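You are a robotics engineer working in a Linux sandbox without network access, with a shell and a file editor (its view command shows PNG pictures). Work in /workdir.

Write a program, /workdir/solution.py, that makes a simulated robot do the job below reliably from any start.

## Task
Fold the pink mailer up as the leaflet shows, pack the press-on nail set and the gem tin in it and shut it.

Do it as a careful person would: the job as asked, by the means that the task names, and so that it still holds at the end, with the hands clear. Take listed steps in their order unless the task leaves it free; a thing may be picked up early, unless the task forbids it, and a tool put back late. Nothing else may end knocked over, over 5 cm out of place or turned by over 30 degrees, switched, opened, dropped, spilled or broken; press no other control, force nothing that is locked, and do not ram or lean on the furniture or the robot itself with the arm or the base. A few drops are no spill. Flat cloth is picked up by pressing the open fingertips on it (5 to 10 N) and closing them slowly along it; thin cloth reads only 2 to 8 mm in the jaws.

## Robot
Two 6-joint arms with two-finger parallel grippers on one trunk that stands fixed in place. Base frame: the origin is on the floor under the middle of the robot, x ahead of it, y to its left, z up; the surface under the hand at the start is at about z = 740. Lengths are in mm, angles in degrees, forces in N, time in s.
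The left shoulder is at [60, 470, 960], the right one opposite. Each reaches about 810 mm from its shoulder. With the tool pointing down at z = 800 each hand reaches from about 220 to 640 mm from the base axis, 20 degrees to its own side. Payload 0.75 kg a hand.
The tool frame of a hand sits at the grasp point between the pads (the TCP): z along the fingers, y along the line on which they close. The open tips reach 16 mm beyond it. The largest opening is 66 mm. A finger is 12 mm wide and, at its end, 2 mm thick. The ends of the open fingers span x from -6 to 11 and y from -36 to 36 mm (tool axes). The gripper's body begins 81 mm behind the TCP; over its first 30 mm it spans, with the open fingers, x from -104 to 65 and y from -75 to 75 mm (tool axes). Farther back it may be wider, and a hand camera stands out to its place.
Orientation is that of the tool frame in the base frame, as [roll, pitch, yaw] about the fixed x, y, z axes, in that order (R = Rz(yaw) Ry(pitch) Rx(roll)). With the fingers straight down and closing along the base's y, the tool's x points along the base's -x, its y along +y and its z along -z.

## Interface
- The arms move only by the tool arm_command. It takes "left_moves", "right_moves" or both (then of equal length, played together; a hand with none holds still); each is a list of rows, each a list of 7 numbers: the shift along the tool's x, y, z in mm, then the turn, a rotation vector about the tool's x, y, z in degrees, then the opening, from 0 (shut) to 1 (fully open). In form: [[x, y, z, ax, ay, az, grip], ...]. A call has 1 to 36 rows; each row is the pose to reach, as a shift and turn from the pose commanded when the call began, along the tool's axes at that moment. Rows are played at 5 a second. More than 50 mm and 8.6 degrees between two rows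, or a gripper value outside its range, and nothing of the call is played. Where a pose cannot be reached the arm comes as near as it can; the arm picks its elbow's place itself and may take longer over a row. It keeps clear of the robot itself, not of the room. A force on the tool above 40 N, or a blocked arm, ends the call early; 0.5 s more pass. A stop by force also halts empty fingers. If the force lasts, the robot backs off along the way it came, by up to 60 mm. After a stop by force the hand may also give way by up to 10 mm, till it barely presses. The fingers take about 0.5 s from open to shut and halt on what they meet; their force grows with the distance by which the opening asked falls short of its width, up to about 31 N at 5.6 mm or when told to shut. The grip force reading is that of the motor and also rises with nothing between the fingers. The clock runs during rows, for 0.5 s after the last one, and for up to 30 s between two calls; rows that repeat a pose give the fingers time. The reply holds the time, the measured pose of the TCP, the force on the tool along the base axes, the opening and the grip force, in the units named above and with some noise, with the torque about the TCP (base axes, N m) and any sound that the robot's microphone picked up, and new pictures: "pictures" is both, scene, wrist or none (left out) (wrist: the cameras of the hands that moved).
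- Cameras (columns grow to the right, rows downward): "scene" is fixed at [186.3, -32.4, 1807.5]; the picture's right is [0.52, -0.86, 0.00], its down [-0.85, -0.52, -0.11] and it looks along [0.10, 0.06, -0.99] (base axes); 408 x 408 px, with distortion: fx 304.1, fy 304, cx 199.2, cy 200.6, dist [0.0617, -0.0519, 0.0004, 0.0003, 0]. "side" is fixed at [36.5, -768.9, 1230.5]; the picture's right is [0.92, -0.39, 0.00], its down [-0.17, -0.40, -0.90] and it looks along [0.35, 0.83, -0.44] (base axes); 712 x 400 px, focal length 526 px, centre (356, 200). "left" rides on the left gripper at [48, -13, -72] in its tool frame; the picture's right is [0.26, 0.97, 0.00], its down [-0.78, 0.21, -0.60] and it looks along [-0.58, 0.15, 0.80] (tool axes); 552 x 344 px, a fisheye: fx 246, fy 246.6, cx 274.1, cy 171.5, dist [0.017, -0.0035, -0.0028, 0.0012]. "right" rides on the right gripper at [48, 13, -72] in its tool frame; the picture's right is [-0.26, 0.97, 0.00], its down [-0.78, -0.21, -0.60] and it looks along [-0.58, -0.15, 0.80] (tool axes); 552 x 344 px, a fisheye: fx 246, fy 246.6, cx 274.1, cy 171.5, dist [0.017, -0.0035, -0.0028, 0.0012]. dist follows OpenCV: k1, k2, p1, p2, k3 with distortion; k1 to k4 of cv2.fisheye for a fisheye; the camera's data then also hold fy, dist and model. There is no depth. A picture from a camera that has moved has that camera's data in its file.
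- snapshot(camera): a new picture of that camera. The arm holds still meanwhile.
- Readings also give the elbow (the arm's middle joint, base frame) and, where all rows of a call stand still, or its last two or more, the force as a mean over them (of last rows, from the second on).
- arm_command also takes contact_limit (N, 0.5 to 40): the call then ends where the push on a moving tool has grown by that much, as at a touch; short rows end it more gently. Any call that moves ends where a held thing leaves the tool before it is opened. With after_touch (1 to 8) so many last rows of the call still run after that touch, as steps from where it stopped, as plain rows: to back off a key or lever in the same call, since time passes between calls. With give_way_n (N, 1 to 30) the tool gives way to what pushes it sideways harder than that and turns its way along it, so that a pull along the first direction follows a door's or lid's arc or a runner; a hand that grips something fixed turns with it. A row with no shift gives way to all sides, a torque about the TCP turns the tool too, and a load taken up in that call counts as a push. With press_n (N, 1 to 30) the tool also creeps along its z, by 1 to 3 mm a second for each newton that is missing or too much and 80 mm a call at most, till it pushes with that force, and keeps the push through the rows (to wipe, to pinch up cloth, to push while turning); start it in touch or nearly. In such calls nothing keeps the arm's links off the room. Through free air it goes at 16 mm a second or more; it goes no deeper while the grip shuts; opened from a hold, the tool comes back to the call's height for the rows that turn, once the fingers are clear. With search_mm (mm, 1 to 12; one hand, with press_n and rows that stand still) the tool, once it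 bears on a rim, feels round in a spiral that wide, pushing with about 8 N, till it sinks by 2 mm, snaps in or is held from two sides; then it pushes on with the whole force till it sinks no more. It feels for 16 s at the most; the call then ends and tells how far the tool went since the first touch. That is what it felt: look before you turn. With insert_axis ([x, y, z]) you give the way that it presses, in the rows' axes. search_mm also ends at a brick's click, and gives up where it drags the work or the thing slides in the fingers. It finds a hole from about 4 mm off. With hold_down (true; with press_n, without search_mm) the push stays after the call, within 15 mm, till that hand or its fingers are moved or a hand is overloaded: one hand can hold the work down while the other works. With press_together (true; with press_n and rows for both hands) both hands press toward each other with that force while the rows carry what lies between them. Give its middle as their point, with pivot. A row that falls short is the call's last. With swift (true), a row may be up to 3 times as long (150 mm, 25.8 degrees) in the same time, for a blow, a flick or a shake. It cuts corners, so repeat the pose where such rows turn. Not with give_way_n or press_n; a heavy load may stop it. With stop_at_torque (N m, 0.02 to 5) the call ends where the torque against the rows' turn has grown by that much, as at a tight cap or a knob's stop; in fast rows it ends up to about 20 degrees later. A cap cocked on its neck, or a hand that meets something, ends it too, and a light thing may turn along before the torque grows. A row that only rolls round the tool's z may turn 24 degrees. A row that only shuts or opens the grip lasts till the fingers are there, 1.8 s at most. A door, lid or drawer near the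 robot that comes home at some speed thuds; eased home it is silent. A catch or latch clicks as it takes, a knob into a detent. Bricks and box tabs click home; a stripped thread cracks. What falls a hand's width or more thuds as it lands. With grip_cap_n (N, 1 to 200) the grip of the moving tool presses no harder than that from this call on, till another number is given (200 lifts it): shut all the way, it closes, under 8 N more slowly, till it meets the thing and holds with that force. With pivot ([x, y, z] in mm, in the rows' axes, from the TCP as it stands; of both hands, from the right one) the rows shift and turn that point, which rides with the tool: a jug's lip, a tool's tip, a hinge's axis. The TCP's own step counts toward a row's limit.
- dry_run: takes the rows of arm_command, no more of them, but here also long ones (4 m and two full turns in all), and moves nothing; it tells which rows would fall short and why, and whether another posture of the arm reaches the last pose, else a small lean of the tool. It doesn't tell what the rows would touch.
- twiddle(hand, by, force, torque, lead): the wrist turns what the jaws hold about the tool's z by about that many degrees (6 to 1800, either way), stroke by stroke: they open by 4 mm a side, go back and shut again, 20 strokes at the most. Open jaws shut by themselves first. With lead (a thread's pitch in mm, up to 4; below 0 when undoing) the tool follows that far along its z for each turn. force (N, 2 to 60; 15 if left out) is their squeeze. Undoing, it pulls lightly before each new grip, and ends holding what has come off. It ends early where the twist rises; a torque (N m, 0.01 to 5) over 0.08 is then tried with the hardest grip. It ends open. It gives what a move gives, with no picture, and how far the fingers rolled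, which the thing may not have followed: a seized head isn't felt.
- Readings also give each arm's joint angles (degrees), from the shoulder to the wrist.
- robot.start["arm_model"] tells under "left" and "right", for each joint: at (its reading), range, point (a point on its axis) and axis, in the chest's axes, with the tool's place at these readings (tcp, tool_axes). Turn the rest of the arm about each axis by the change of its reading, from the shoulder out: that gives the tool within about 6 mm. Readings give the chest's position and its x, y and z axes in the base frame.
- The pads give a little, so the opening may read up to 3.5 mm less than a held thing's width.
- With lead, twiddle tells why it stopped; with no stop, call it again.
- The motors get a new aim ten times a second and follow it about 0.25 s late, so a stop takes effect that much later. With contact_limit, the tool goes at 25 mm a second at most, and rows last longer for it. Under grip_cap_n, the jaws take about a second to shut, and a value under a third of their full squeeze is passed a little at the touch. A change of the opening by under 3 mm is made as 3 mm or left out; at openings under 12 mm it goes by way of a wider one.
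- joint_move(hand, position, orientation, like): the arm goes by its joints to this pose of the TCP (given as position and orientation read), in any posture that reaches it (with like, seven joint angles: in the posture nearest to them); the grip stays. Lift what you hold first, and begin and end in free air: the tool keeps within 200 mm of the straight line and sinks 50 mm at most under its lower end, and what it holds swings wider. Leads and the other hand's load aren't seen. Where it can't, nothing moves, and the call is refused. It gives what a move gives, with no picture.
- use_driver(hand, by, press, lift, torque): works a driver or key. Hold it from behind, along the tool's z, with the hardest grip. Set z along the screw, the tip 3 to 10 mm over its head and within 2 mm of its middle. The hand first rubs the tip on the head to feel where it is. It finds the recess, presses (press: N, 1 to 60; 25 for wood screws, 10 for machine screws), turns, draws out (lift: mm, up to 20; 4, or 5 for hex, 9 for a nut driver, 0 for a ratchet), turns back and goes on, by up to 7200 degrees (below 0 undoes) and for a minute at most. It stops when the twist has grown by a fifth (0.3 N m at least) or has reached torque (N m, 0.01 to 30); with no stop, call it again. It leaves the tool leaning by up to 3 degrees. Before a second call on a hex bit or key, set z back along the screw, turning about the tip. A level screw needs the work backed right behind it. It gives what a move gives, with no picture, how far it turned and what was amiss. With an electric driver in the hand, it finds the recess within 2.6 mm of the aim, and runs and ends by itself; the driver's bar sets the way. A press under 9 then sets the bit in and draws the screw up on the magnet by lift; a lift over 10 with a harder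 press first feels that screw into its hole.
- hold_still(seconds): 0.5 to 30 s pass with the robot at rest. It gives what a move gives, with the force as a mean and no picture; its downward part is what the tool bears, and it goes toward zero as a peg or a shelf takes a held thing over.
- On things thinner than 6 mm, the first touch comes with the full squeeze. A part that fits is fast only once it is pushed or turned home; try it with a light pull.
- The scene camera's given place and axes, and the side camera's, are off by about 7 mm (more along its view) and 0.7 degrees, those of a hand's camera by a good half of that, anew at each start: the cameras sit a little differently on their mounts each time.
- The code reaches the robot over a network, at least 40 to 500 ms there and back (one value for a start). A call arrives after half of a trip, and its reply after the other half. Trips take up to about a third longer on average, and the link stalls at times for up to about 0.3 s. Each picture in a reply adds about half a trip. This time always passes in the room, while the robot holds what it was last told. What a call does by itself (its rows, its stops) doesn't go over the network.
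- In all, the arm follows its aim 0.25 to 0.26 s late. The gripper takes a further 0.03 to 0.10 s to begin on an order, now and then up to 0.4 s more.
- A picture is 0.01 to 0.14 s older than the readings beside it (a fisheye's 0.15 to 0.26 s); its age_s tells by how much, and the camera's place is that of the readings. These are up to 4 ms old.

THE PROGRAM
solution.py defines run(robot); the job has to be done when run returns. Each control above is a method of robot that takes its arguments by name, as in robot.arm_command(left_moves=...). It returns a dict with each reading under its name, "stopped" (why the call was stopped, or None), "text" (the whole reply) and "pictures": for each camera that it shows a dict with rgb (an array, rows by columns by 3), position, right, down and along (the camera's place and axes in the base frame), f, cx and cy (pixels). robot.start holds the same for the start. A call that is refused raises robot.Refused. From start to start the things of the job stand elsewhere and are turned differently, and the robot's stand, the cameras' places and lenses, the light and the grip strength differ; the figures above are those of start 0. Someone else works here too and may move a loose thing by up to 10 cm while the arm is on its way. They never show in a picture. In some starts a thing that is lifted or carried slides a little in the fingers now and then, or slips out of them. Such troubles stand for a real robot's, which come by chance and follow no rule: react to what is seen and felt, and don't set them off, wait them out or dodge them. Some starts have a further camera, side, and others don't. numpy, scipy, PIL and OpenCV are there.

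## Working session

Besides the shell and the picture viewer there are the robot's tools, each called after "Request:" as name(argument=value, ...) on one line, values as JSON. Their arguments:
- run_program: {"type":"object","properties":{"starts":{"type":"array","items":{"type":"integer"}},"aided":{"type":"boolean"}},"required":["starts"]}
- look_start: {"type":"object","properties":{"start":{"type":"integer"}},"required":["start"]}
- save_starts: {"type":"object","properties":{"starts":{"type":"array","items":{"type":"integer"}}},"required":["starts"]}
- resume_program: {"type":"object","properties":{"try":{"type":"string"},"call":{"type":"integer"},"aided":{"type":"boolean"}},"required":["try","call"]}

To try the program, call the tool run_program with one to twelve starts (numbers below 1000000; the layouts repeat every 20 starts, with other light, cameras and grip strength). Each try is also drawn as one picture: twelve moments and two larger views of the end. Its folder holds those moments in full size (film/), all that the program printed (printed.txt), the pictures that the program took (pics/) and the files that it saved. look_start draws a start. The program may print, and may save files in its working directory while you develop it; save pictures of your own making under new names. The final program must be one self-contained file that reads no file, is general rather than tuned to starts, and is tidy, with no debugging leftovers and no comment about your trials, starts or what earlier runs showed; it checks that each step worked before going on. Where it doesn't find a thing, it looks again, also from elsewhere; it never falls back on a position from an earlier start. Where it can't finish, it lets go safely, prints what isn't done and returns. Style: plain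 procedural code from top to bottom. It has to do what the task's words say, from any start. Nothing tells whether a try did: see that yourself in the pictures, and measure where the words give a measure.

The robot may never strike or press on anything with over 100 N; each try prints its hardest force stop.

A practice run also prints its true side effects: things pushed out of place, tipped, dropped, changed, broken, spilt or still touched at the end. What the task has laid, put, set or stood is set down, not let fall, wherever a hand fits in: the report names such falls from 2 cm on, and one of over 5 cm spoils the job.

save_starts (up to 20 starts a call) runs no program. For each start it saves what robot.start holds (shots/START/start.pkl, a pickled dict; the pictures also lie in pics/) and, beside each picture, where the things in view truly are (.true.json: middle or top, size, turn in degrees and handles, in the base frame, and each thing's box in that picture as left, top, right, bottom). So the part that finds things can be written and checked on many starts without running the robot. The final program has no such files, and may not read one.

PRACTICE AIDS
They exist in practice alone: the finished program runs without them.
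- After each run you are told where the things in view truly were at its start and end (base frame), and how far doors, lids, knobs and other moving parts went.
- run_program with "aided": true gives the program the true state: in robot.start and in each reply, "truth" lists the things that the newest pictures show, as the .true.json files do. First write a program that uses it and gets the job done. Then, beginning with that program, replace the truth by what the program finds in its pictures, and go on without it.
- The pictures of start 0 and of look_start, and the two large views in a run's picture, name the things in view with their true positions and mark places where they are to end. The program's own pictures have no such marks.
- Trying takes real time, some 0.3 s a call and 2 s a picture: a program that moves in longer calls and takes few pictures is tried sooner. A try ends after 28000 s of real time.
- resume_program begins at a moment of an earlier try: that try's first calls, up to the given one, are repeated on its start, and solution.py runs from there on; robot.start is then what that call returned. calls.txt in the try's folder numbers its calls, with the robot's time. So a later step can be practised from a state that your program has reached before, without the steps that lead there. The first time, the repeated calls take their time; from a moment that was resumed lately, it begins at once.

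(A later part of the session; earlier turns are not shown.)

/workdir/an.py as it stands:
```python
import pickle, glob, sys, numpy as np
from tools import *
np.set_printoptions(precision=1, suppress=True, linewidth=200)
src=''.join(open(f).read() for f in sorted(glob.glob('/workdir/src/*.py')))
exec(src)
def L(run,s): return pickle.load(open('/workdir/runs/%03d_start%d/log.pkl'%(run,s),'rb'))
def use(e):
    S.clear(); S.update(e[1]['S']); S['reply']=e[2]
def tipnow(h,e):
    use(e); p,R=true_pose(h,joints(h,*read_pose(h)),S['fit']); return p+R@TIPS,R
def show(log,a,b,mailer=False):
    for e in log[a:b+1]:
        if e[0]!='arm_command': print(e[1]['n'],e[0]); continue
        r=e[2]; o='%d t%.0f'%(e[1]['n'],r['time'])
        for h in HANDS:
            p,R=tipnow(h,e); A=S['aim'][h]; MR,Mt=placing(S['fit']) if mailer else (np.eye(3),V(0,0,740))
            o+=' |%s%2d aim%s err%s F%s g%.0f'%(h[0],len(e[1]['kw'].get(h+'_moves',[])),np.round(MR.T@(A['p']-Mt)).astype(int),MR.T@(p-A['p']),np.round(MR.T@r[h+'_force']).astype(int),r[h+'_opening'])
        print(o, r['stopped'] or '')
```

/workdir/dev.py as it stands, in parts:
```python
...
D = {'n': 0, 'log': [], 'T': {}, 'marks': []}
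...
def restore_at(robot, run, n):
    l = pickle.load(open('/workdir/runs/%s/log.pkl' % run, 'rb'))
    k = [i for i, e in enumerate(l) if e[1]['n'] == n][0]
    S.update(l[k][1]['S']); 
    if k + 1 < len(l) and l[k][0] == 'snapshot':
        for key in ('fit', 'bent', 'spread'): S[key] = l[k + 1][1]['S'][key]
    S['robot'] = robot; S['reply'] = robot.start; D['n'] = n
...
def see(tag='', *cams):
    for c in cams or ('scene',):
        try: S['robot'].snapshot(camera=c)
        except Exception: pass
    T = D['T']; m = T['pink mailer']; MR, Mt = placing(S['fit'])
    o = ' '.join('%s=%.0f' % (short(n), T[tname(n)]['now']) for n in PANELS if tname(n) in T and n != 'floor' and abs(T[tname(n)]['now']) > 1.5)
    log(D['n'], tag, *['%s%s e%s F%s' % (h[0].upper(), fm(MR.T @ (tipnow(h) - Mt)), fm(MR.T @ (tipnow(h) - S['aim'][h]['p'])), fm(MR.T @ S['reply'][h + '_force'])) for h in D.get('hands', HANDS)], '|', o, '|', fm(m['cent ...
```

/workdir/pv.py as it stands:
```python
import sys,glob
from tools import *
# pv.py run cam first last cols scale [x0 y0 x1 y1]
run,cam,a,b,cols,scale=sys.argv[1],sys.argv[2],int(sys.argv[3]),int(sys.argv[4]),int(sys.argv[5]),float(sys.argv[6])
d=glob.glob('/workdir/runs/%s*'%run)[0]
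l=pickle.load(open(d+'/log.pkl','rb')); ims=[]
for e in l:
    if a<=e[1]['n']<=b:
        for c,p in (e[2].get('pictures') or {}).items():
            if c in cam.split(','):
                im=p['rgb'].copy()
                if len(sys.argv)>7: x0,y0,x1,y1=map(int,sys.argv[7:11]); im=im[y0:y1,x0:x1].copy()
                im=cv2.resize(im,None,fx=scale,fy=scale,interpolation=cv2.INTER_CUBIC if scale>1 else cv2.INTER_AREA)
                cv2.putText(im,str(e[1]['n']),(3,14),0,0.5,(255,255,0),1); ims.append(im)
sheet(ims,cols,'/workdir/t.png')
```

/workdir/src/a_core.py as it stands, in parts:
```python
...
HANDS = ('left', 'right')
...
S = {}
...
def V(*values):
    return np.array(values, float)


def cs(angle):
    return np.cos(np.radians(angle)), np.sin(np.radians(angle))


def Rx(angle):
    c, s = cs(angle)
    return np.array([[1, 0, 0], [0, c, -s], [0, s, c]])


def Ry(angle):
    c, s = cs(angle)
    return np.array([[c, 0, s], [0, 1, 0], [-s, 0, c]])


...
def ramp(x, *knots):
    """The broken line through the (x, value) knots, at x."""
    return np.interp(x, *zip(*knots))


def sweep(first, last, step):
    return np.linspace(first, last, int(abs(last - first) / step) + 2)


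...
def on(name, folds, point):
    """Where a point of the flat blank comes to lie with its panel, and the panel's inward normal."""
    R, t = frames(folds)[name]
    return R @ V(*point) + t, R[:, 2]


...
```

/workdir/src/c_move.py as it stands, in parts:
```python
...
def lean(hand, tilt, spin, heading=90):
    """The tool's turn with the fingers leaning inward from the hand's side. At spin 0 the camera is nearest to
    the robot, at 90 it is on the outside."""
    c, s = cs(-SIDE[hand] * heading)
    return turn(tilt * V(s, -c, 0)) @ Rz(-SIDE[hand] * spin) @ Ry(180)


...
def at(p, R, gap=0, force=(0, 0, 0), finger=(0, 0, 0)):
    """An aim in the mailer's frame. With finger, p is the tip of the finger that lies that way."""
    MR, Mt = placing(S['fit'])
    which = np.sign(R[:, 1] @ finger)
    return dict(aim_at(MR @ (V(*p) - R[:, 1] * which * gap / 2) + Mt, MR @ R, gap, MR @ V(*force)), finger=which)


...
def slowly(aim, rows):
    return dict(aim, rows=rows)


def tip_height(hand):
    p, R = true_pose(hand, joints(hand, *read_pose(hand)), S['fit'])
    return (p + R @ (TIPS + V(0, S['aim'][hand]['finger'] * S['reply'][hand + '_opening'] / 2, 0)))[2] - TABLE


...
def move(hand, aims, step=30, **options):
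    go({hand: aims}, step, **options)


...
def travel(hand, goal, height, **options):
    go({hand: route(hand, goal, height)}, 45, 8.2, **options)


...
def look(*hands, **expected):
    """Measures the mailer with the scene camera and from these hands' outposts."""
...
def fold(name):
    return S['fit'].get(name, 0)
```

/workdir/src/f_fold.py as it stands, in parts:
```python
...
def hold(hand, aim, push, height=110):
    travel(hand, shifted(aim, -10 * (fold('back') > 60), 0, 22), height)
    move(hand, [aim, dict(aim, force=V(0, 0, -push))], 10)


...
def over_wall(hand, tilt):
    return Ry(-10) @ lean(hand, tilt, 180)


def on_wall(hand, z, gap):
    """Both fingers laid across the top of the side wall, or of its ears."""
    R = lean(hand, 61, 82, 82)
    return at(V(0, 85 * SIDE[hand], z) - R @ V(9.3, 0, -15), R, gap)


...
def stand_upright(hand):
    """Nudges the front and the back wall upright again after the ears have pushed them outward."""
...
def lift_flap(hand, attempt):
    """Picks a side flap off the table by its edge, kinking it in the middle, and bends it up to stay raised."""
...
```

View /workdir/t.png

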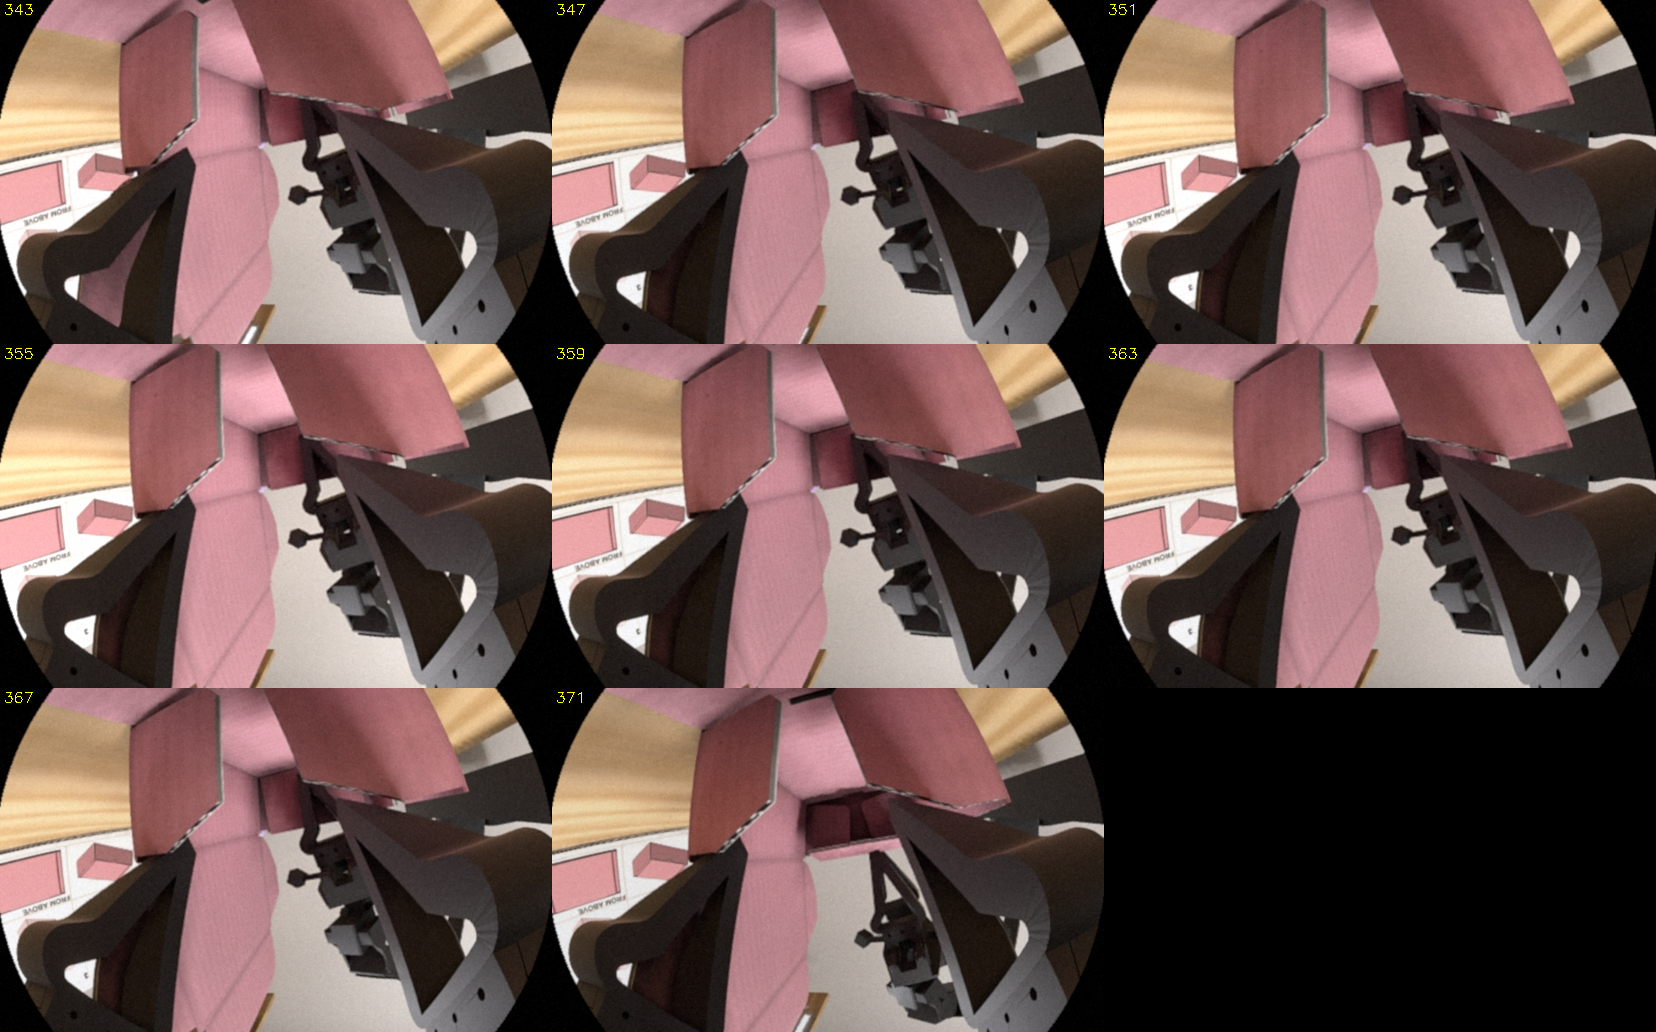

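```bash
cd /workdir; ./lg 060 | sed -E 's/ [lr][fb]e=[0-9/]+//g' | head -20; python3 - <<'E'
from an import *
l=L(60,11)
i=[k for k,e in enumerate(l) if e[1]['n']==295][0]
show(l,i,i+18,True)
E
cat fake.py
```

```text
== 060_start11
282 ## fold_side left False t=707
287 see sl (393 -1 -2)e(-1.8 1.8 0.4) d0.01
291  L(-27 177 9) e(-3 -2 1) F(7 2 -5) | f=85 b=85 l=4 low=2 | (395 -3 741) -2.0
293  L(-26 159 49) e(-2 2 -2) F(-1 5 -4) | f=85 b=85 l=4 low=5 lwt=28 liw=15 | (395 -3 741) -2.0
295  L(-14 72 109) e(-1 2 -1) F(-7 11 -1) | f=82 b=81 l=4 low=72 lwt=24 liw=9 | (395 -3 741) -2.0
299 see sl (393 -1 -1)e(-1.9 2.1 0.5) low=36/72 lwt=11/13 liw=0/3 d0.01
303 see sl (395 1 -1)e(-2.2 2.4 0.6) low=35/72 liw=0/3 d0.01
308 see sl (394 1 -2)e(-2.9 2.5 0.4) low=35/72 liw=0/3 d0.01
316 LOST sl (394 1 -2)e(-7.9 -11.5 1.4) TILT6 low=90/50 lwt=88/37 liw=90/60 row=0/6 d0.05
319 see sl (399 8 -3)e(-3.1 -5.2 -0.5) TILT6 low=62/50 lwt=28/37 liw=1/60 row=0/6 d0.06
322 STOP row 17 (left hand): the force at 43 N 
330 see slr (404 11 -3)e(-2.0 0.8 0.7) low=63/50 lwt=30/37 liw=3/60 d0.04
335 see sl (410 16 -4)e(-2.1 1.7 0.4) low=62/50 lwt=32/37 liw=4/60 d0.01
339 see sl (410 15 -3)e(-2.0 1.8 0.6) low=61/50 lwt=32/37 liw=5/60 d0.01
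344 see sl (412 17 -2)e(-1.7 2.2 0.1) low=59/50 lwt=34/37 liw=7/60 d0.01
347 STOP row 17 (left hand): the force at 40 N 
355 see slr (423 0 -3)e(-3.0 1.2 0.2) low=57/39 lwt=33/44 liw=7/60 d0.04
360 see sl (430 4 -3)e(-2.3 1.4 0.1) low=57/39 lwt=33/44 liw=7/60 d0.01
364 see sl (429 3 -3)e(-3.1 2.0 0.1) low=57/39 lwt=33/44 liw=7/60 d0.01
295 snapshot
296 t739 |l 9 aim[-24 187 144] err[-1.4  1.1 -0. ] F[ 0  1 -6] g50 |r 0 aim[ -1 -28   4] err[-0.2 -3.  -2.4] F[-4 -7 21] g0 
297 t744 |l21 aim[  0 240 135] err[-0.9 -2.   4.8] F[ 3 -2  3] g65 |r 0 aim[ -1 -28   4] err[-0.1 -2.9 -2.5] F[-3 -5 22] g0 
298 snapshot
299 snapshot
300 t748 |l 0 aim[  1 240 135] err[-1.2 -1.5  4.3] F[ 2 -2  2] g65 |r12 aim[-10 -28 134] err[-0.6 -2.2 -4.8] F[ 1  0 -5] g0 
301 t749 |l 5 aim[  0 240 135] err[-0.7 -1.6  4.1] F[ 1 -1  1] g65 |r 0 aim[-10 -28 134] err[-0.5 -2.  -4.2] F[ 1  0 -6] g0 
302 snapshot
303 snapshot
304 t757 |l 0 aim[ -2 238 135] err[-0.9 -1.1  3.8] F[ 1  0 -1] g65 |r33 aim[ -8 -68  80] err[-0.9  2.1  2.1] F[-5 -4  4] g62 
305 t759 |l 0 aim[ -2 238 135] err[-0.8 -1.1  3.6] F[1 0 2] g65 |r 6 aim[  2 -68  58] err[ 1.1 -0.3 -0.3] F[-5 -5 11] g62 
306 t760 |l 5 aim[  0 240 135] err[-2.2 -1.3  3.6] F[-2  0  0] g65 |r 0 aim[  2 -68  58] err[ 1.2 -0.2 -0.3] F[-7 -5 10] g62 
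307 snapshot
308 snapshot
309 t767 |l28 aim[ -2 207  43] err[-2.3 -3.9  3. ] F[ 3 -1  3] g0 |r 0 aim[  3 -68  58] err[2.  0.5 0.2] F[-5 -3  8] g62 
310 t769 |l 8 aim[-2 96 98] err[-1.8  0.1  1.4] F[-8  9  1] g0 |r 0 aim[  3 -68  58] err[2.2 0.6 0.2] F[-5 -3  8] g62 
311 t773 |l17 aim[ 2 72  9] err[-0.8 -0.7  1.6] F[-3  4  4] g37 |r 0 aim[  3 -68  58] err[2.2 0.8 0.1] F[-3 -2  9] g62 
312 t776 |l12 aim[ 2 86 10] err[ 1.1 -3.6  0.3] F[  8 -13  -1] g9 |r 0 aim[  3 -68  58] err[ 2.4  0.8 -0.1] F[-4 -2  9] g62 
313 t780 |l11 aim[  2 204 110] err[-0.4 -1.6  0.7] F[ 7 -7 -2] g29 |r 0 aim[  3 -68  58] err[ 3.9 -0.9 -2.7] F[0 0 8] g62 
"""runs the sequence on an ideal robot and records every aim"""
import glob, copy, numpy as np
from scipy.spatial import cKDTree
np.set_printoptions(precision=1, suppress=True, linewidth=200)
exec(''.join(open(f).read() for f in sorted(glob.glob('/workdir/src/*.py'))))
def boxpts(x,y,z,d=7):
    g=[np.linspace(a,b,max(2,int((b-a)/d)+1)) for a,b in (x,y,z)]
    P=np.stack(np.meshgrid(*g,indexing='ij'),-1).reshape(-1,3)
    return P[(np.isin(P[:,0],x))|(np.isin(P[:,1],y))|(np.isin(P[:,2],z))]
def fingerpts():
    o=[]
    for z in np.r_[np.arange(18,-10,-4),np.arange(-12,-72,-6)]:
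        x0=np.interp(-z,[-18,45,72],[-1,-32,-30]); x1=np.interp(-z,[-18,45,72],[9,27,22]); t=np.interp(-z,[-18,30,50,72],[4,22,27,30])
        Q=boxpts((x0,x1),(0,t),(z,z+1e-3),6); o.append(Q[(Q[:,0]==x0)|(Q[:,0]==x1)|(Q[:,1]==0)|(Q[:,1]==t)])
    return np.unique(np.vstack(o).round(1),axis=0)
FP=fingerpts()
BODY={'rail':boxpts((-30,20),(-77,77),(-96,-70)),'d405':boxpts((-104,-30),(-21,21),(-125,-86)),'motor':boxpts((-30,30),(-25,25),(-200,-96),12)}
def handpts(h,a):
    p,R=a['p'],a['R']; tcp=p-R@TIPS; o=dict(BODY); o['eye']=boxpts((20,62),tuple(-SIDE[h]*13+np.array([-14,14.])),(-87,-66))
    o['fin']=np.vstack([FP*[1,f,1]+[0,f*a['gap']/2,0] for f in (1,-1)])
    return {k:v@R.T+tcp for k,v in o.items()}
def polyd(P,poly):
    a=np.array(poly,float); b=np.roll(a,-1,0); e=b-a; w=P[:,None]-a[None]
    t=np.clip((w*e).sum(-1)/(e*e).sum(-1),0,1); d=np.linalg.norm(w-t[...,None]*e,axis=-1).min(1)
    c=((a[:,1]>P[:,None,1])!=(b[:,1]>P[:,None,1]))&(P[:,None,0]<a[:,0]+(P[:,None,1]-a[:,1])*e[:,0]/np.where(e[:,1]==0,1e-9,e[:,1]))
    return np.where(c.sum(1)%2==1,0,d)
def panel_clear(h,a,fit,lim=8):
    MR,Mt=placing(fit); out={}; F=frames(fit)
    for k,P in handpts(h,a).items():
        Q=(P-Mt)@MR
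        for n in PANELS:
            R,t=F[n]; L=(Q-t)@R-[0,0,1.5]; m=abs(L[:,2])<lim+2
            if m.any():
                d=np.hypot(polyd(L[m,:2],PANELS[n][3]),np.maximum(abs(L[m,2])-1.5,0)).min()
                if d<lim: out[k+'/'+n]=d
    return out
REC=[]
import inspect
def command(hand, aim, real=command):
    return real(hand,aim)
def go(plans, step=30, swing=7, carrying=False, **options):
    names=[f.function for f in inspect.stack(0)[1:] if f.filename=='<string>' and f.function[0]!='<' and f.function not in('move','persist','run','against')][::-1]
    ways = {hand: split(hand, plans.get(hand, [slowly(S['aim'][hand], 1)]), step, swing) for hand in HANDS}
    for i in range(max(map(len, ways.values()))):
        aims={h:w[min(i,len(w)-1)] for h,w in ways.items()}
        cmd={h:command(h,aims[h]) for h in HANDS}
        REC.append(dict(tag='.'.join(names),step=S['step'],aims=aims,cmd=cmd,fit={k:v for k,v in S['fit'].items() if isinstance(k,str)},moving=list(plans),free=step==45))
    if 'release' in names and 'fold_side' in names and S.get('tab'): S['clicks']+=1; S['tab']=0
def take(c): return None
def measure(views,expected):
    S['fit'].update(expected)
    if any('inner' in k for k in expected) and list(expected.values())[1]==88: S['tab']=1
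    return True
def tip_height(hand): return max(1,S['aim'][hand]['p'][2]-TABLE)
def anchor(hand): pass
def holds(h,i): return True
def find_item(view,item,near,within,top=0): return V(*near[:2]),0
def spot(item): stand_aside(); return (V(320,-340),0) if item=='nail set' else (V(320,320),0)
def record(pose,lid_hand):
    REC.clear(); S.clear()
    S.update(robot=None,clicks=0,bent=[],packed={},adrift=set(),told={},drag={h:np.zeros(6) for h in HANDS},reply={'left_opening':66,'right_opening':66},fit=dict(zip(('x','y','yaw'),pose)))
    S['fit'].update({k:0 for k in itertools.product(('scene',*HANDS),range(18))})
    S['aim']={h:aside(h) for h in HANDS}; S['joints']={h:joints_for(h,S['aim'][h]) for h in HANDS}; S['lid hand']=lid_hand
    g=globals(); g['begin']=lambda r:None
    def lay_out(): pass
    def persist(step,*a): S['step']=step.__name__+''.join(' '+str(x)[0] for x in a); step(*a)
    g['lay_out']=lay_out; g['persist']=persist; g['print']=lambda *a:None
    class Rb: Refused=KeyboardInterrupt
    run(Rb); del g['print']
    return list(REC)
def margins(r,h):
    p,R,gap=r['cmd'][h]; q=joints(h,p,R); w=np.linalg.norm(p-R[:,2]*199.75-shoulder(h))
    P=np.vstack(list(handpts(h,dict(p=p+R@TIPS,R=R,gap=gap)).values()))
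    return {'q2':(70-q[1])*4,'reach':595-w,'roll':(175-abs(q[5]))*3,'q4':(175-abs(q[3]))*3,'q5':min(q[4]-5,126-q[4])*3,'q3':(178-q[2])*3,'stand':np.hypot(np.maximum(P[:,0]-179,0),np.maximum(P[:,2]-837,0)).min()}
def limits(rec,lim=12):
    W={}
    for r in rec:
        for h in r['moving']:
            for k,v in margins(r,h).items():
                key=(r['step'],h[0],k)
                if v<lim and v<W.get(key,(99,))[0]: W[key]=(v,r['tag'].split('.',1)[-1])
    return W
def showlim(W):
    for k,v in W.items(): print('  ',*k,'%.0f'%v[0],v[1])
def clearance(rec,lim=6):
    W={}
    def put(k,v,r):
        if v<W.get(k,(1e9,))[0]: W[k]=(v,r['tag'].split('.',1)[-1])
    for r in rec:
        H={h:handpts(h,r['aims'][h]) for h in HANDS}; P={h:np.vstack(list(H[h].values())) for h in HANDS}
        d=cKDTree(P['left'][::2]).query(P['right'][::2],distance_upper_bound=30)[0].min()
        if d<14: put((r['step'],'hands'),d,r)
        for h in r['moving']:
            if r['free']:
                for k,v in panel_clear(h,r['aims'][h],r['fit'],lim).items(): put((r['step'],h[0],k),v,r)
            Q=P[h]; m=(abs(Q[:,1])>255)&(Q[:,0]<450)
            if m.any() and Q[m,2].min()-TABLE<24 and 'pack' not in r['step']: put((r['step'],h[0],'item'),Q[m,2].min()-TABLE-17,r)
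            z=min(v[:,2].min() for k,v in H[h].items() if k!='fin')-TABLE
            if z<14: put((r['step'],h[0],'table'),z,r)
    return W
```

```bash
cd /workdir; cat > x2.py <<'E'
def main(robot):
    restore_at(robot,'057_start11',282); hand='left'; s=1; holder='right'
    C=('scene','left','right')
    def st(tag,*c): see(tag+' g%.1f/%.1f f%.0f'%(S['reply']['left_opening'],S['reply']['right_opening'],S['reply']['right_finger_force']),*(c or C))
    D['hands']=[holder]
    def ears(z,gap,y=85,F=0):
        return at((6,-y,z),Ry(-13)@lean(holder,-1,180),gap,(0,0,-F))
    look(hand)
    travel(holder,ears(80,40,88),110)
    move(holder,[ears(17,40,88)],15); st('in')
    move(holder,[slowly(ears(17,20,88),2),slowly(ears(17,0),5)],grip_cap_n=6); st('shut')
    for z,F in ((13,6),(9,11),(6,16),(5,20)):
        move(holder,[slowly(ears(z,0,F=F),4)]); st('down%d'%F,'scene','left')
    move(holder,[slowly(dict(ears(tip_height(holder),0,F=10)),4)],grip_cap_n=200); st('firm','scene','left')
    look(hand)
    D['hands']=HANDS
    lift_flap(hand,0); st('lifted','scene','left')
E
./mk x2.py
```

```text
(no output)
```

Request:
resume_program(try="057_start11", call=282, aided=true)

```text
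start 11: the program ran to its end; ended at 752 s after 38 calls; force stops 0; side effects: order box is still touched; order box right front ear is still touched; order box right back ear is still touched; picture: runs/064_start11/film.png
truly, at the start (base frame, mm): pink mailer middle [355.0, -54.0, 741.0], turned -56.0 degrees; press-on nail set middle [300.0, -265.0, 748.0], turned 140.0 degrees; pink mailer inside top [358.0, -52.0, 743.0], turned -56.0 degrees; gem tin middle [278.0, 295.0, 748.0], turned -71.0 degrees; pink mailer left back ear middle [361.0, 79.0, 741.0], turned to 0.0 degrees (shut 90.0, open 0.0); pink mailer left inner wall middle [252.0, 97.0, 741.0], turned to -0.0 degrees (shut 90.0, open 0.0); pink mailer left wall top middle [270.0, 70.0, 741.0], turned to -0.0 degrees (shut 90.0, open 0.0); pink mailer left outer wall middle [289.0, 43.0, 741.0], turned to -0.0 degrees (shut 90.0, open 0.0); pink mailer left lid wing middle [433.0, 117.0, 741.0], turned to 0.0 degrees (shut 90.0, open 0.0); pink mailer right front ear middle [349.0, -188.0, 741.0], turned to -0.0 degrees (shut 90.0, open 0.0); pink mailer right outer wall middle [421.0, -152.0, 741.0], turned to -0.0 degrees (shut 90.0, open 0.0); pink mailer right wall top middle [440.0, -179.0, 741.0], turned to -0.0 degrees (shut 90.0, open 0.0); pink mailer right inner wall middle [458.0, -206.0, 741.0], turned to -0.0 degrees (shut 90.0, open 0.0); pink mailer back wall middle [422.0, -9.0, 741.0], turned to -0.0 degrees (shut 90.0, open 0.0); pink mailer left front ear middle [229.0, -10.0, 741.0], turned to -0.0 degrees (shut 90.0, open 0.0); pink mailer front wall middle [288.0, -100.0, 741.0], turned to 0.0 degrees (shut 90.0, open 0.0)
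truly, at the end (base frame, mm): pink mailer middle [398.0, 1.0, 741.0], turned -92.0 degrees; press-on nail set middle [317.0, -359.0, 748.0], turned 137.0 degrees; pink mailer inside top [402.0, 0.0, 743.0], turned -92.0 degrees; gem tin middle [278.0, 295.0, 748.0], turned -71.0 degrees; pink mailer right front ear middle [364.0, -83.0, 771.0], turned to 89.0 degrees (shut 90.0, open 0.0); pink mailer right back ear middle [423.0, -86.0, 769.0], turned to 89.3 degrees (shut 90.0, open 0.0); pink mailer right outer wall middle [394.0, -117.0, 742.0], turned to 0.8 degrees (shut 90.0, open 0.0); pink mailer right wall top middle [393.0, -150.0, 742.0], turned to 0.5 degrees (shut 90.0, open 0.0); pink mailer right inner wall middle [392.0, -182.0, 743.0], turned to 0.0 degrees (shut 90.0, open 0.0); pink mailer front wall middle [345.0, 3.0, 771.0], turned to 85.5 degrees (shut 90.0, open 0.0); pink mailer back wall middle [449.0, -1.0, 771.0], turned to 92.5 degrees (shut 90.0, open 0.0); pink mailer right lid wing middle [438.0, -99.0, 850.0], turned to -0.0 degrees (shut 90.0, open 0.0); pink mailer left lid wing middle [446.0, 97.0, 850.0], turned to -0.2 degrees (shut 90.0, open 0.0); pink mailer lid middle [442.0, -1.0, 850.0], turned to 3.5 degrees (shut 90.0, open 0.0); pink mailer left inner wall middle [405.0, 178.0, 759.0], turned to 1.8 degrees (shut 90.0, open 0.0); pink mailer left front ear middle [370.0, 90.0, 771.0], turned to 80.8 degrees (shut 90.0, open 0.0)
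truly, parts that move: pink mailer left back ear turns from 90 (shut) to 0 (open) degrees: 0 at the start, 0 to 78.6 on the way, 78.5 at the end; pink mailer left inner wall turns from 90 (shut) to 0 (open) degrees: -0 at the start, -0 to 15.3 on the way, 1.8 at the end; pink mailer left wall top turns from 90 (shut) to 0 (open) degrees: -0 at the start, -0 to 32.2 on the way, 32.2 at the end; pink mailer left outer wall turns from 90 (shut) to 0 (open) degrees: -0 at the start, -0 to 1.9 on the way, 1.9 at the end; pink mailer left lid wing turns from 90 (shut) to 0 (open) degrees: 0 at the start, -0.2 to 0 on the way, -0.2 at the end; pink mailer right front ear turns from 90 (shut) to 0 (open) degrees: -0 at the start, -0 to 89 on the way, 89 at the end; pink mailer right outer wall turns from 90 (shut) to 0 (open) degrees: -0 at the start, -0 to 0.8 on the way, 0.8 at the end; pink mailer right wall top turns from 90 (shut) to 0 (open) degrees: -0 at the start, -0 to 0.5 on the way, 0.5 at the end
```

```bash
cd /workdir; ./lg 064; python3 pv.py 064 left 283 400 3 1.6 130 0 430 200
```

```text
== 064_start11
285 see sl (393 -1 -2)e(-2.4 2.2 0.3) lfe=86/81 lbe=85/79 rfe=88/80 rbe=88/80 d0.01
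290 in g65.7/41.5 f0 R(3 -88 17) e(-3 0 0) F(1 3 3) | f=85 b=85 l=4 lfe=81 lbe=79 rfe=80 rbe=80 | (395 -3 742) -2.0
294 shut g65.7/1.9 f24 R(6 -85 18) e(0 0 1) F(-6 -9 2) | f=84 b=84 l=4 lfe=81 lbe=79 rfe=85 rbe=85 | (397 1 742) -2.0
297 down6 g65.7/2.5 f8 R(6 -84 13) e(0 1 -0) F(-5 -7 9) | f=85 b=88 l=4 lfe=81 lbe=79 rfe=87 rbe=87 | (397 1 741) -1.0
300 down11 g65.7/3.1 f6 R(8 -86 7) e(2 -1 -2) F(-0 -4 10) | f=92 b=93 l=4 lfe=81 lbe=79 rfe=84 rbe=84 | (397 1 741) -1.0
303 down16 g65.7/3.1 f7 R(8 -86 2) e(2 -1 -4) F(2 1 13) | f=87 b=93 l=4 lfe=81 lbe=79 rfe=84 rbe=84 | (397 0 741) -2.0
306 down20 g65.7/3.1 f7 R(8 -86 1) e(2 -1 -4) F(3 1 17) | f=87 b=93 l=4 lfe=81 lbe=79 rfe=84 rbe=84 | (397 0 742) -2.0
309 firm g65.7/1.9 f34 R(8 -86 1) e(2 -1 -0) F(-2 -6 14) | f=86 b=93 l=4 lfe=81 lbe=79 rfe=85 rbe=85 | (397 0 741) -2.0
312 see sl (395 2 -1)e(-1.8 1.8 0.6) lfe=86/81 lbe=85/79 rfe=88/85 rbe=88/85 d0.01
320 lifted g49.6/1.9 f33 L(-27 188 145) e(-3 1 1) F(-1 0 -5) R(5 -85 2) e(2 3 0) F(2 1 11) | f=86 b=92 l=4 lfe=81 lbe=78 low=2 lwt=32 liw=2 rfe=89 rbe=89 | (398 1 741) -2.0
```

View /workdir/t.png

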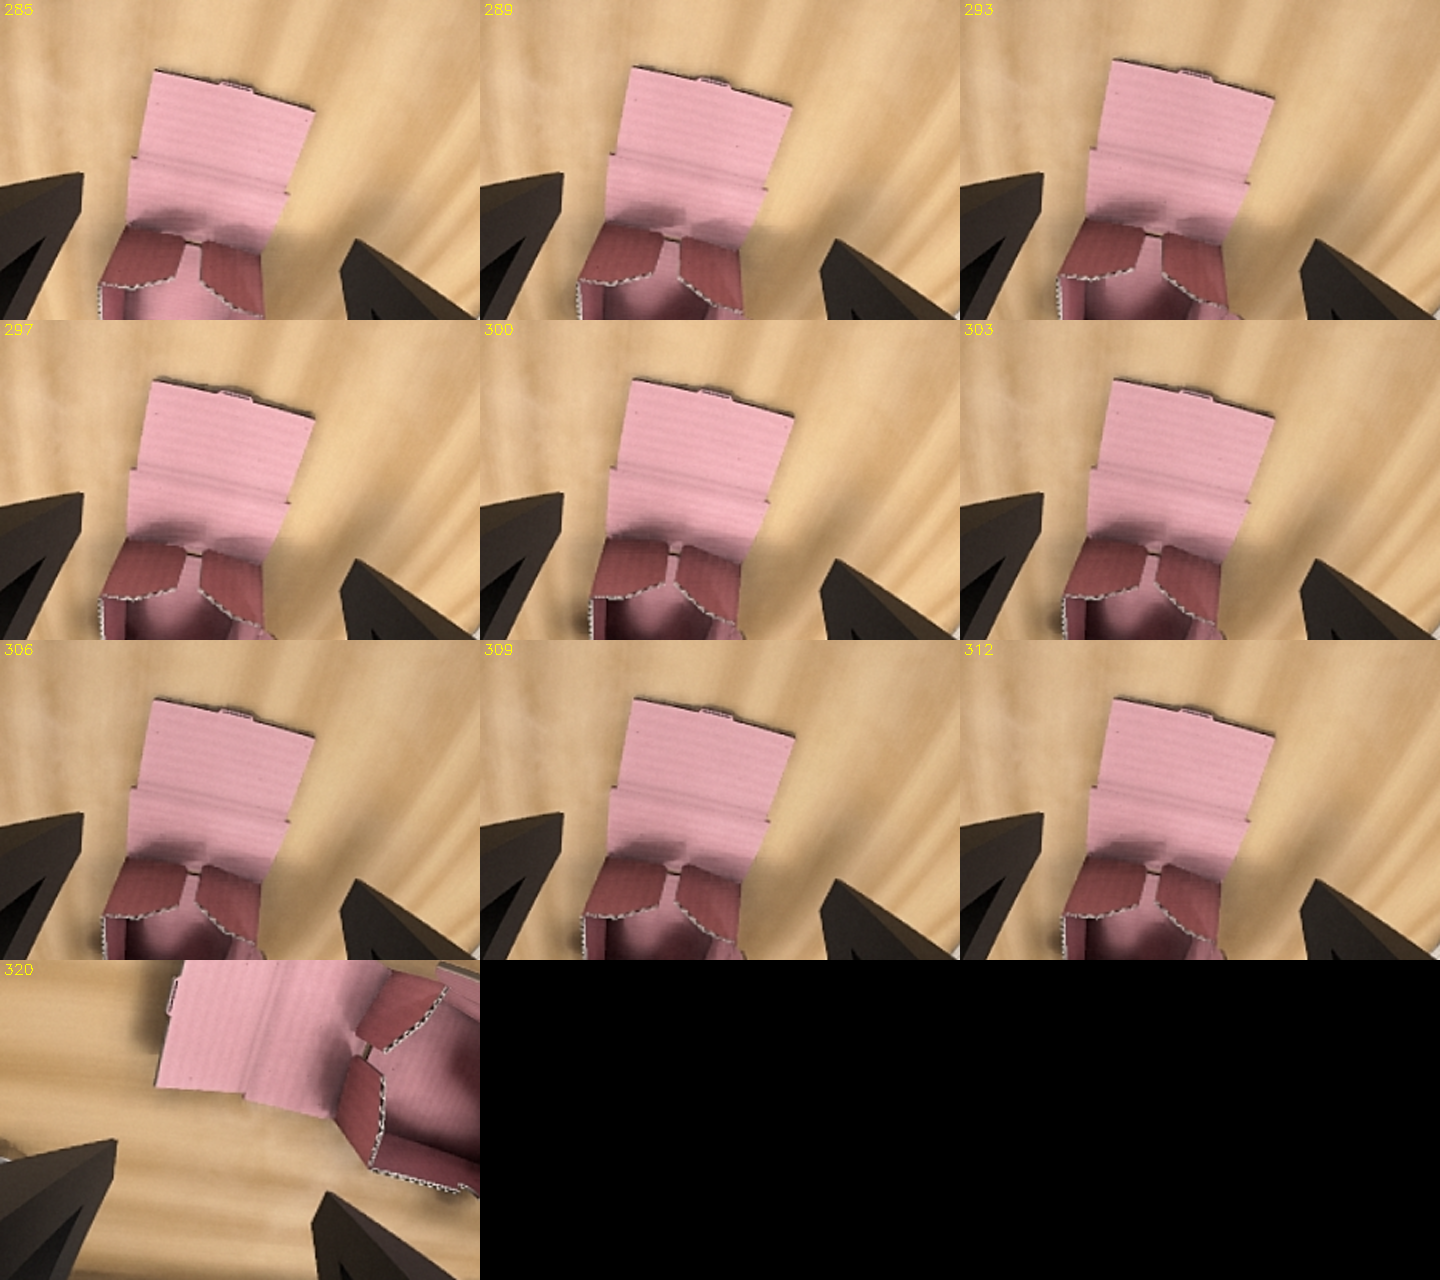

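```bash
cd /workdir; cat > x2.py <<'E'
def main(robot):
    restore_at(robot,'060_start11',303); hand='left'; s=1; holder='right'
    C=('scene','left','right')
    def st(tag,*c): see(tag+' g%.1f/%.1f f%.0f/%.0f'%(S['reply']['left_opening'],S['reply']['right_opening'],S['reply']['left_finger_force'],S['reply']['right_finger_force']),*(c or C))
    D['hands']=[holder]
    def ears(z,gap,y=85,F=0):
        return at((3,-y,z),Ry(-15)@lean(holder,0,180),gap,(0,0,-F))
    stand_upright('left')
    look(hand)
    travel(holder,ears(80,40,89),110)
    move(holder,[ears(20,40,89)],15)
    move(holder,[slowly(ears(20,20,89),2),slowly(ears(20,0,88),5)],grip_cap_n=10); st('shut','scene','left')
    move(holder,[slowly(ears(14,0,87,F=5),4),slowly(ears(8,0,86,F=8),4)]); st('down','scene','left')
    move(holder,[slowly(dict(ears(tip_height(holder),0,F=10)),4)],grip_cap_n=200); st('firm','scene','left')
    look(hand)
    D['hands']=[hand]
    outer, top, inner = (f'{hand} {name}' for name in ('outer wall', 'wall top', 'inner wall'))
    def behind(angle, push=1, out=0):
        c, n = cs(angle)
        p = V(-2, s * (88.3 + 124 * c), 124 * n) + Rx(-12 * s) @ V(0, s * (13 + out), -24)
        return at(p, over_wall(hand, 12), 0, V(0, -s * n, c) * push)
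    def upon(bend):
        folds = {outer: 91, top: min(bend, 88), inner: max(0, bend - 88)}
        p, normal = on(inner, folds, (-2, s * 190.1, -ramp(bend, (0, 7), (40, 3), (90, 1), (130, 0))))
        gap = bend * 50 / 60 if bend < 60 else min(66, 90 - s * p[1] + ramp(bend, (90, 10), (130, 4)))
        return at(p, over_wall(hand, ramp(bend, (0, 12), (60, 8))), gap, 1.5 * normal, (0, -s, 0))
    def pinch(y, z, gap, F=0):
        return at((2, s * y, z), over_wall(hand, ramp(y,(52,7),(78,0))), gap, (0,0,-F), finger=(0, -s, 0))
    first = min(45, fold(outer))
    travel(hand, behind(first, 0, 10), 135)
    move(hand, [behind(angle) for angle in sweep(first, 90, 9)]); st('a90','scene','right')
    move(hand, [upon(bend) for bend in (10, 20, 30, 40, 50, 60, 75, 90, 100, 110, 120)]
         + [pinch(48, 35, 45), pinch(52, 12, 39)], 10); st('p12','scene','right')
    move(hand, [slowly(pinch(90 - gap, 15, gap), 2) for gap in (32, 25, 18, 12)]); st('g12','scene','right')
    move(hand, [slowly(pinch(83, 15, 7), 4)]); st('g7','scene','right')
    move(hand, [slowly(pinch(83, 12, 7,8), 4)]); st('F8','scene','right')
    move(hand, [slowly(pinch(83, 9, 7,15), 4)]); st('F15','scene','right')
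    move(hand, [slowly(pinch(83, 11, 7), 2),slowly(pinch(72, 11, 28), 4)]); st('open','scene','right')
E
./mk x2.py
```

```text
(no output)
```

Request:
resume_program(try="060_start11", call=303, aided=true)

```text
start 11: the program ran to its end; ended at 843 s after 57 calls; force stops 0; side effects: order box right front ear is still touched; order box left inner is still touched; picture: runs/065_start11/film.png
truly, at the start (base frame, mm): pink mailer middle [355.0, -54.0, 741.0], turned -56.0 degrees; press-on nail set middle [300.0, -265.0, 748.0], turned 140.0 degrees; pink mailer inside top [358.0, -52.0, 743.0], turned -56.0 degrees; gem tin middle [278.0, 295.0, 748.0], turned -71.0 degrees; pink mailer left back ear middle [361.0, 79.0, 741.0], turned to 0.0 degrees (shut 90.0, open 0.0); pink mailer left inner wall middle [252.0, 97.0, 741.0], turned to -0.0 degrees (shut 90.0, open 0.0); pink mailer left wall top middle [270.0, 70.0, 741.0], turned to -0.0 degrees (shut 90.0, open 0.0); pink mailer left outer wall middle [289.0, 43.0, 741.0], turned to -0.0 degrees (shut 90.0, open 0.0); pink mailer left lid wing middle [433.0, 117.0, 741.0], turned to 0.0 degrees (shut 90.0, open 0.0); pink mailer right front ear middle [349.0, -188.0, 741.0], turned to -0.0 degrees (shut 90.0, open 0.0); pink mailer right outer wall middle [421.0, -152.0, 741.0], turned to -0.0 degrees (shut 90.0, open 0.0); pink mailer right wall top middle [440.0, -179.0, 741.0], turned to -0.0 degrees (shut 90.0, open 0.0); pink mailer right inner wall middle [458.0, -206.0, 741.0], turned to -0.0 degrees (shut 90.0, open 0.0); pink mailer back wall middle [422.0, -9.0, 741.0], turned to -0.0 degrees (shut 90.0, open 0.0); pink mailer left front ear middle [229.0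, -10.0, 741.0], turned to -0.0 degrees (shut 90.0, open 0.0); pink mailer front wall middle [288.0, -100.0, 741.0], turned to 0.0 degrees (shut 90.0, open 0.0)
truly, at the end (base frame, mm): pink mailer middle [399.0, 1.0, 741.0], turned -92.0 degrees; press-on nail set middle [317.0, -359.0, 748.0], turned 137.0 degrees; pink mailer inside top [403.0, 1.0, 743.0], turned -92.0 degrees; gem tin middle [278.0, 295.0, 748.0], turned -71.0 degrees; pink mailer left outer wall middle [402.0, 90.0, 771.0], turned to 89.7 degrees (shut 90.0, open 0.0); pink mailer left inner wall middle [401.0, 78.0, 776.0], turned to 110.7 degrees (shut 90.0, open 0.0); pink mailer left front ear middle [373.0, 87.0, 769.0], turned to 89.5 degrees (shut 90.0, open 0.0); pink mailer right front ear middle [368.0, -82.0, 769.0], turned to 93.2 degrees (shut 90.0, open 0.0); pink mailer left wall top middle [401.0, 87.0, 802.0], turned to 57.1 degrees (shut 90.0, open 0.0); pink mailer right outer wall middle [395.0, -117.0, 742.0], turned to 0.8 degrees (shut 90.0, open 0.0); pink mailer right back ear middle [430.0, -89.0, 773.0], turned to 79.5 degrees (shut 90.0, open 0.0); pink mailer left back ear middle [435.0, 85.0, 773.0], turned to 89.4 degrees (shut 90.0, open 0.0); pink mailer right wall top middle [394.0, -150.0, 742.0], turned to 0.5 degrees (shut 90.0, open 0.0); pink mailer front wall middle [348.0, 3.0, 771.0], turned to 91.5 degrees (shut 90.0, open 0.0); pink mailer right inner wall middle [392.0, -182.0, 743.0], turned to 0.0 degrees (shut 90.0, open 0.0); pink mailer back wall middle [455.0, -1.0, 771.0], turned to 80.4 degrees (shut 90.0, open 0.0)
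truly, parts that move: pink mailer left back ear turns from 90 (shut) to 0 (open) degrees: 0 at the start, 0 to 90.9 on the way, 89.4 at the end; pink mailer left inner wall turns from 90 (shut) to 0 (open) degrees: -0 at the start, -0 to 117.5 on the way, 110.7 at the end; pink mailer left wall top turns from 90 (shut) to 0 (open) degrees: -0 at the start, -0 to 62.4 on the way, 57.1 at the end; pink mailer left outer wall turns from 90 (shut) to 0 (open) degrees: -0 at the start, -0 to 90.5 on the way, 89.7 at the end; pink mailer left lid wing turns from 90 (shut) to 0 (open) degrees: 0 at the start, -0.2 to 0 on the way, -0.2 at the end; pink mailer right front ear turns from 90 (shut) to 0 (open) degrees: -0 at the start, -0 to 93.2 on the way, 93.2 at the end; pink mailer right outer wall turns from 90 (shut) to 0 (open) degrees: -0 at the start, -0 to 1.6 on the way, 0.8 at the end; pink mailer right wall top turns from 90 (shut) to 0 (open) degrees: -0 at the start, -0 to 0.5 on the way, 0.5 at the end
```

```bash
cd /workdir; ./lg 065
```

```text
== 065_start11
309 see sl (395 2 -2)e(-2.5 3.1 0.4) lfe=86/81 lbe=86/79 low=35/32 liw=0/3 rfe=88/80 rbe=87/79 d0.01
320 see sl (394 3 -1)e(-2.9 2.9 0.7) f=86/85 b=84/85 lfe=86/81 lbe=86/77 low=23/14 liw=0/3 rfe=87/80 rbe=86/80 d0.01
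324 see sl (395 3 -1)e(-2.3 2.8 0.7) lfe=86/81 lbe=86/77 low=18/14 liw=0/3 rfe=86/80 rbe=85/80 d0.01
329 shut g66.0/2.2 f0/11 R(1 -91 17) e(-2 -3 -3) F(-3 -5 3) | f=84 b=85 l=4 lfe=81 lbe=77 low=14 lwt=13 liw=3 rfe=83 rbe=79 | (397 1 742) -2.0
332 down g66.0/2.5 f0/10 R(0 -84 8) e(-3 2 -0) F(-6 -7 13) | f=93 b=93 l=4 lfe=81 lbe=77 low=14 lwt=13 liw=3 rfe=91 rbe=86 | (397 1 741) -1.0
335 firm g66.0/1.9 f0/33 R(-0 -83 7) e(-3 2 -0) F(-5 -7 14) | f=93 b=93 l=4 lfe=81 lbe=77 low=14 lwt=13 liw=3 rfe=92 rbe=87 row=2 | (397 1 741) -1.0
338 see sl (395 2 -1)e(-2.3 1.1 -0.1) lfe=86/81 lbe=86/77 low=6/14 lwt=9/13 liw=0/3 rfe=86/92 d0.01
342 a90 g0.0/1.9 f26/34 L(-2 98 99) e(0 2 1) F(-7 9 2) | f=93 b=93 l=4 lfe=88 lbe=83 low=64 lwt=38 liw=12 rfe=92 rbe=80 | (398 1 741) -2.0
345 p12 g38.1/1.9 f2/33 L(5 71 15) e(3 -0 6) F(2 1 7) | f=92 b=80 l=4 lfe=91 lbe=91 low=90 lwt=62 liw=85 rfe=93 rbe=80 | (398 1 741) -2.0
348 g12 g10.5/1.9 f0/33 L(3 85 15) e(1 1 0) F(-6 9 2) | f=92 b=80 l=4 lfe=90 lbe=90 low=90 lwt=62 liw=116 rfe=93 rbe=80 | (398 1 741) -2.0
351 g7 g8.4/1.9 f11/33 L(4 85 15) e(2 -1 0) F(8 -9 -1) | f=92 b=80 l=4 lfe=90 lbe=90 low=90 lwt=62 liw=117 rfe=93 rbe=80 | (399 1 741) -2.0
354 F8 g8.4/1.9 f11/33 L(4 85 15) e(2 -1 3) F(3 -3 12) | f=92 b=80 l=4 lfe=90 lbe=90 low=90 lwt=62 liw=118 rfe=93 rbe=80 | (399 1 741) -2.0
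357 F15 g9.0/1.9 f13/33 L(3 86 10) e(1 -1 1) F(4 -3 14) | f=92 b=80 l=4 lfe=90 lbe=90 low=90 lwt=62 liw=117 rfe=93 rbe=80 | (399 1 741) -2.0
360 open g28.2/1.9 f0/33 L(-1 84 9) e(-3 -2 -1) F(6 -11 -6) | f=92 b=80 l=4 lfe=90 lbe=89 low=90 lwt=57 liw=111 rfe=93 rbe=80 | (399 1 741) -2.0
```

```bash
cd /workdir; python3 - <<'E'
t=open('x2.py').read()
a=t.index("    def ears("); b=t.index("    look(hand)\n    D['hands']=[hand]")
t=t[:a]+'''    hold(holder, on_wall(holder, 58, 60), 12, 120); st('on','scene','left')
    for g,z in ((45,55),(30,52),(18,49),(10,47)):
        move(holder,[slowly(dict(on_wall(holder,z,g),force=V(0,0,-12)),4)]); st('c%d'%g,'scene','left')
'''+t[b:]
open('x2.py','w').write(t)
E
./mk x2.py
```

```text
(no output)
```

Request:
resume_program(try="060_start11", call=303, aided=true)

```text
start 11: the program ran to its end; ended at 792 s after 41 calls; force stops 0; side effects: order box right front ear is still touched; order box right dust is still touched; order box right back ear is still touched; order box left inner is still touched; picture: runs/066_start11/film.png
truly, at the start (base frame, mm): pink mailer middle [355.0, -54.0, 741.0], turned -56.0 degrees; press-on nail set middle [300.0, -265.0, 748.0], turned 140.0 degrees; pink mailer inside top [358.0, -52.0, 743.0], turned -56.0 degrees; gem tin middle [278.0, 295.0, 748.0], turned -71.0 degrees; pink mailer left back ear middle [361.0, 79.0, 741.0], turned to 0.0 degrees (shut 90.0, open 0.0); pink mailer left inner wall middle [252.0, 97.0, 741.0], turned to -0.0 degrees (shut 90.0, open 0.0); pink mailer left wall top middle [270.0, 70.0, 741.0], turned to -0.0 degrees (shut 90.0, open 0.0); pink mailer left outer wall middle [289.0, 43.0, 741.0], turned to -0.0 degrees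 (shut 90.0, open 0.0); pink mailer left lid wing middle [433.0, 117.0, 741.0], turned to 0.0 degrees (shut 90.0, open 0.0); pink mailer right front ear middle [349.0, -188.0, 741.0], turned to -0.0 degrees (shut 90.0, open 0.0); pink mailer right outer wall middle [421.0, -152.0, 741.0], turned to -0.0 degrees (shut 90.0, open 0.0); pink mailer right wall top middle [440.0, -179.0, 741.0], turned to -0.0 degrees (shut 90.0, open 0.0); pink mailer right inner wall middle [458.0, -206.0, 741.0], turned to -0.0 degrees (shut 90.0, open 0.0); pink mailer back wall middle [422.0, -9.0, 741.0], turned to -0.0 degrees (shut 90.0, open 0.0); pink mailer left front ear middle [229.0, -10.0, 741.0], turned to -0.0 degrees (shut 90.0, open 0.0); pink mailer front wall middle [288.0, -100.0, 741.0], turned to 0.0 degrees (shut 90.0, open 0.0)
truly, at the end (base frame, mm): pink mailer middle [403.0, -65.0, 741.0], turned -87.0 degrees; press-on nail set middle [317.0, -359.0, 748.0], turned 137.0 degrees; pink mailer inside top [407.0, -64.0, 743.0], turned -87.0 degrees; gem tin middle [278.0, 295.0, 748.0], turned -71.0 degrees; pink mailer left wall top middle [397.0, 54.0, 794.0], turned to 65.5 degrees (shut 90.0, open 0.0); pink mailer left outer wall middle [398.0, 40.0, 766.0], turned to 56.5 degrees (shut 90.0, open 0.0); pink mailer right front ear middle [358.0, -133.0, 772.0], turned to 148.5 degrees (shut 90.0, open 0.0); pink mailer front wall middle [343.0, -68.0, 769.0], turned to 73.5 degrees (shut 90.0, open 0.0); pink mailer back wall middle [456.0, -62.0, 771.0], turned to 86.1 degrees (shut 90.0, open 0.0); pink mailer right back ear middle [438.0, -147.0, 771.0], turned to 92.8 degrees (shut 90.0, open 0.0); pink mailer left back ear middle [429.0, 24.0,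 771.0], turned to 84.2 degrees (shut 90.0, open 0.0); pink mailer left inner wall middle [398.0, 34.0, 819.0], turned to 7.8 degrees (shut 90.0, open 0.0); pink mailer left front ear middle [360.0, 22.0, 775.0], turned to 80.8 degrees (shut 90.0, open 0.0); pink mailer lid middle [460.0, -62.0, 850.0], turned to 2.2 degrees (shut 90.0, open 0.0); pink mailer right outer wall middle [409.0, -182.0, 741.0], turned to 0.0 degrees (shut 90.0, open 0.0); pink mailer left lid wing middle [452.0, 36.0, 851.0], turned to 8.3 degrees (shut 90.0, open 0.0)
truly, parts that move: pink mailer left back ear turns from 90 (shut) to 0 (open) degrees: 0 at the start, 0 to 107.2 on the way, 84.2 at the end; pink mailer left inner wall turns from 90 (shut) to 0 (open) degrees: -0 at the start, -0 to 15.4 on the way, 7.8 at the end; pink mailer left wall top turns from 90 (shut) to 0 (open) degrees: -0 at the start, -0 to 83.5 on the way, 65.5 at the end; pink mailer left outer wall turns from 90 (shut) to 0 (open) degrees: -0 at the start, -0 to 92.2 on the way, 56.5 at the end; pink mailer left lid wing turns from 90 (shut) to 0 (open) degrees: 0 at the start, -0.3 to 8.3 on the way, 8.3 at the end; pink mailer right front ear turns from 90 (shut) to 0 (open) degrees: -0 at the start, -0 to 148.5 on the way, 148.5 at the end; pink mailer right outer wall turns from 90 (shut) to 0 (open) degrees: -0 at the start, -0 to 1.7 on the way, 0 at the end; pink mailer right wall top turns from 90 (shut) to 0 (open) degrees: -0 at the start, -0 to 0.5 on the way, 0.5 at the end
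```

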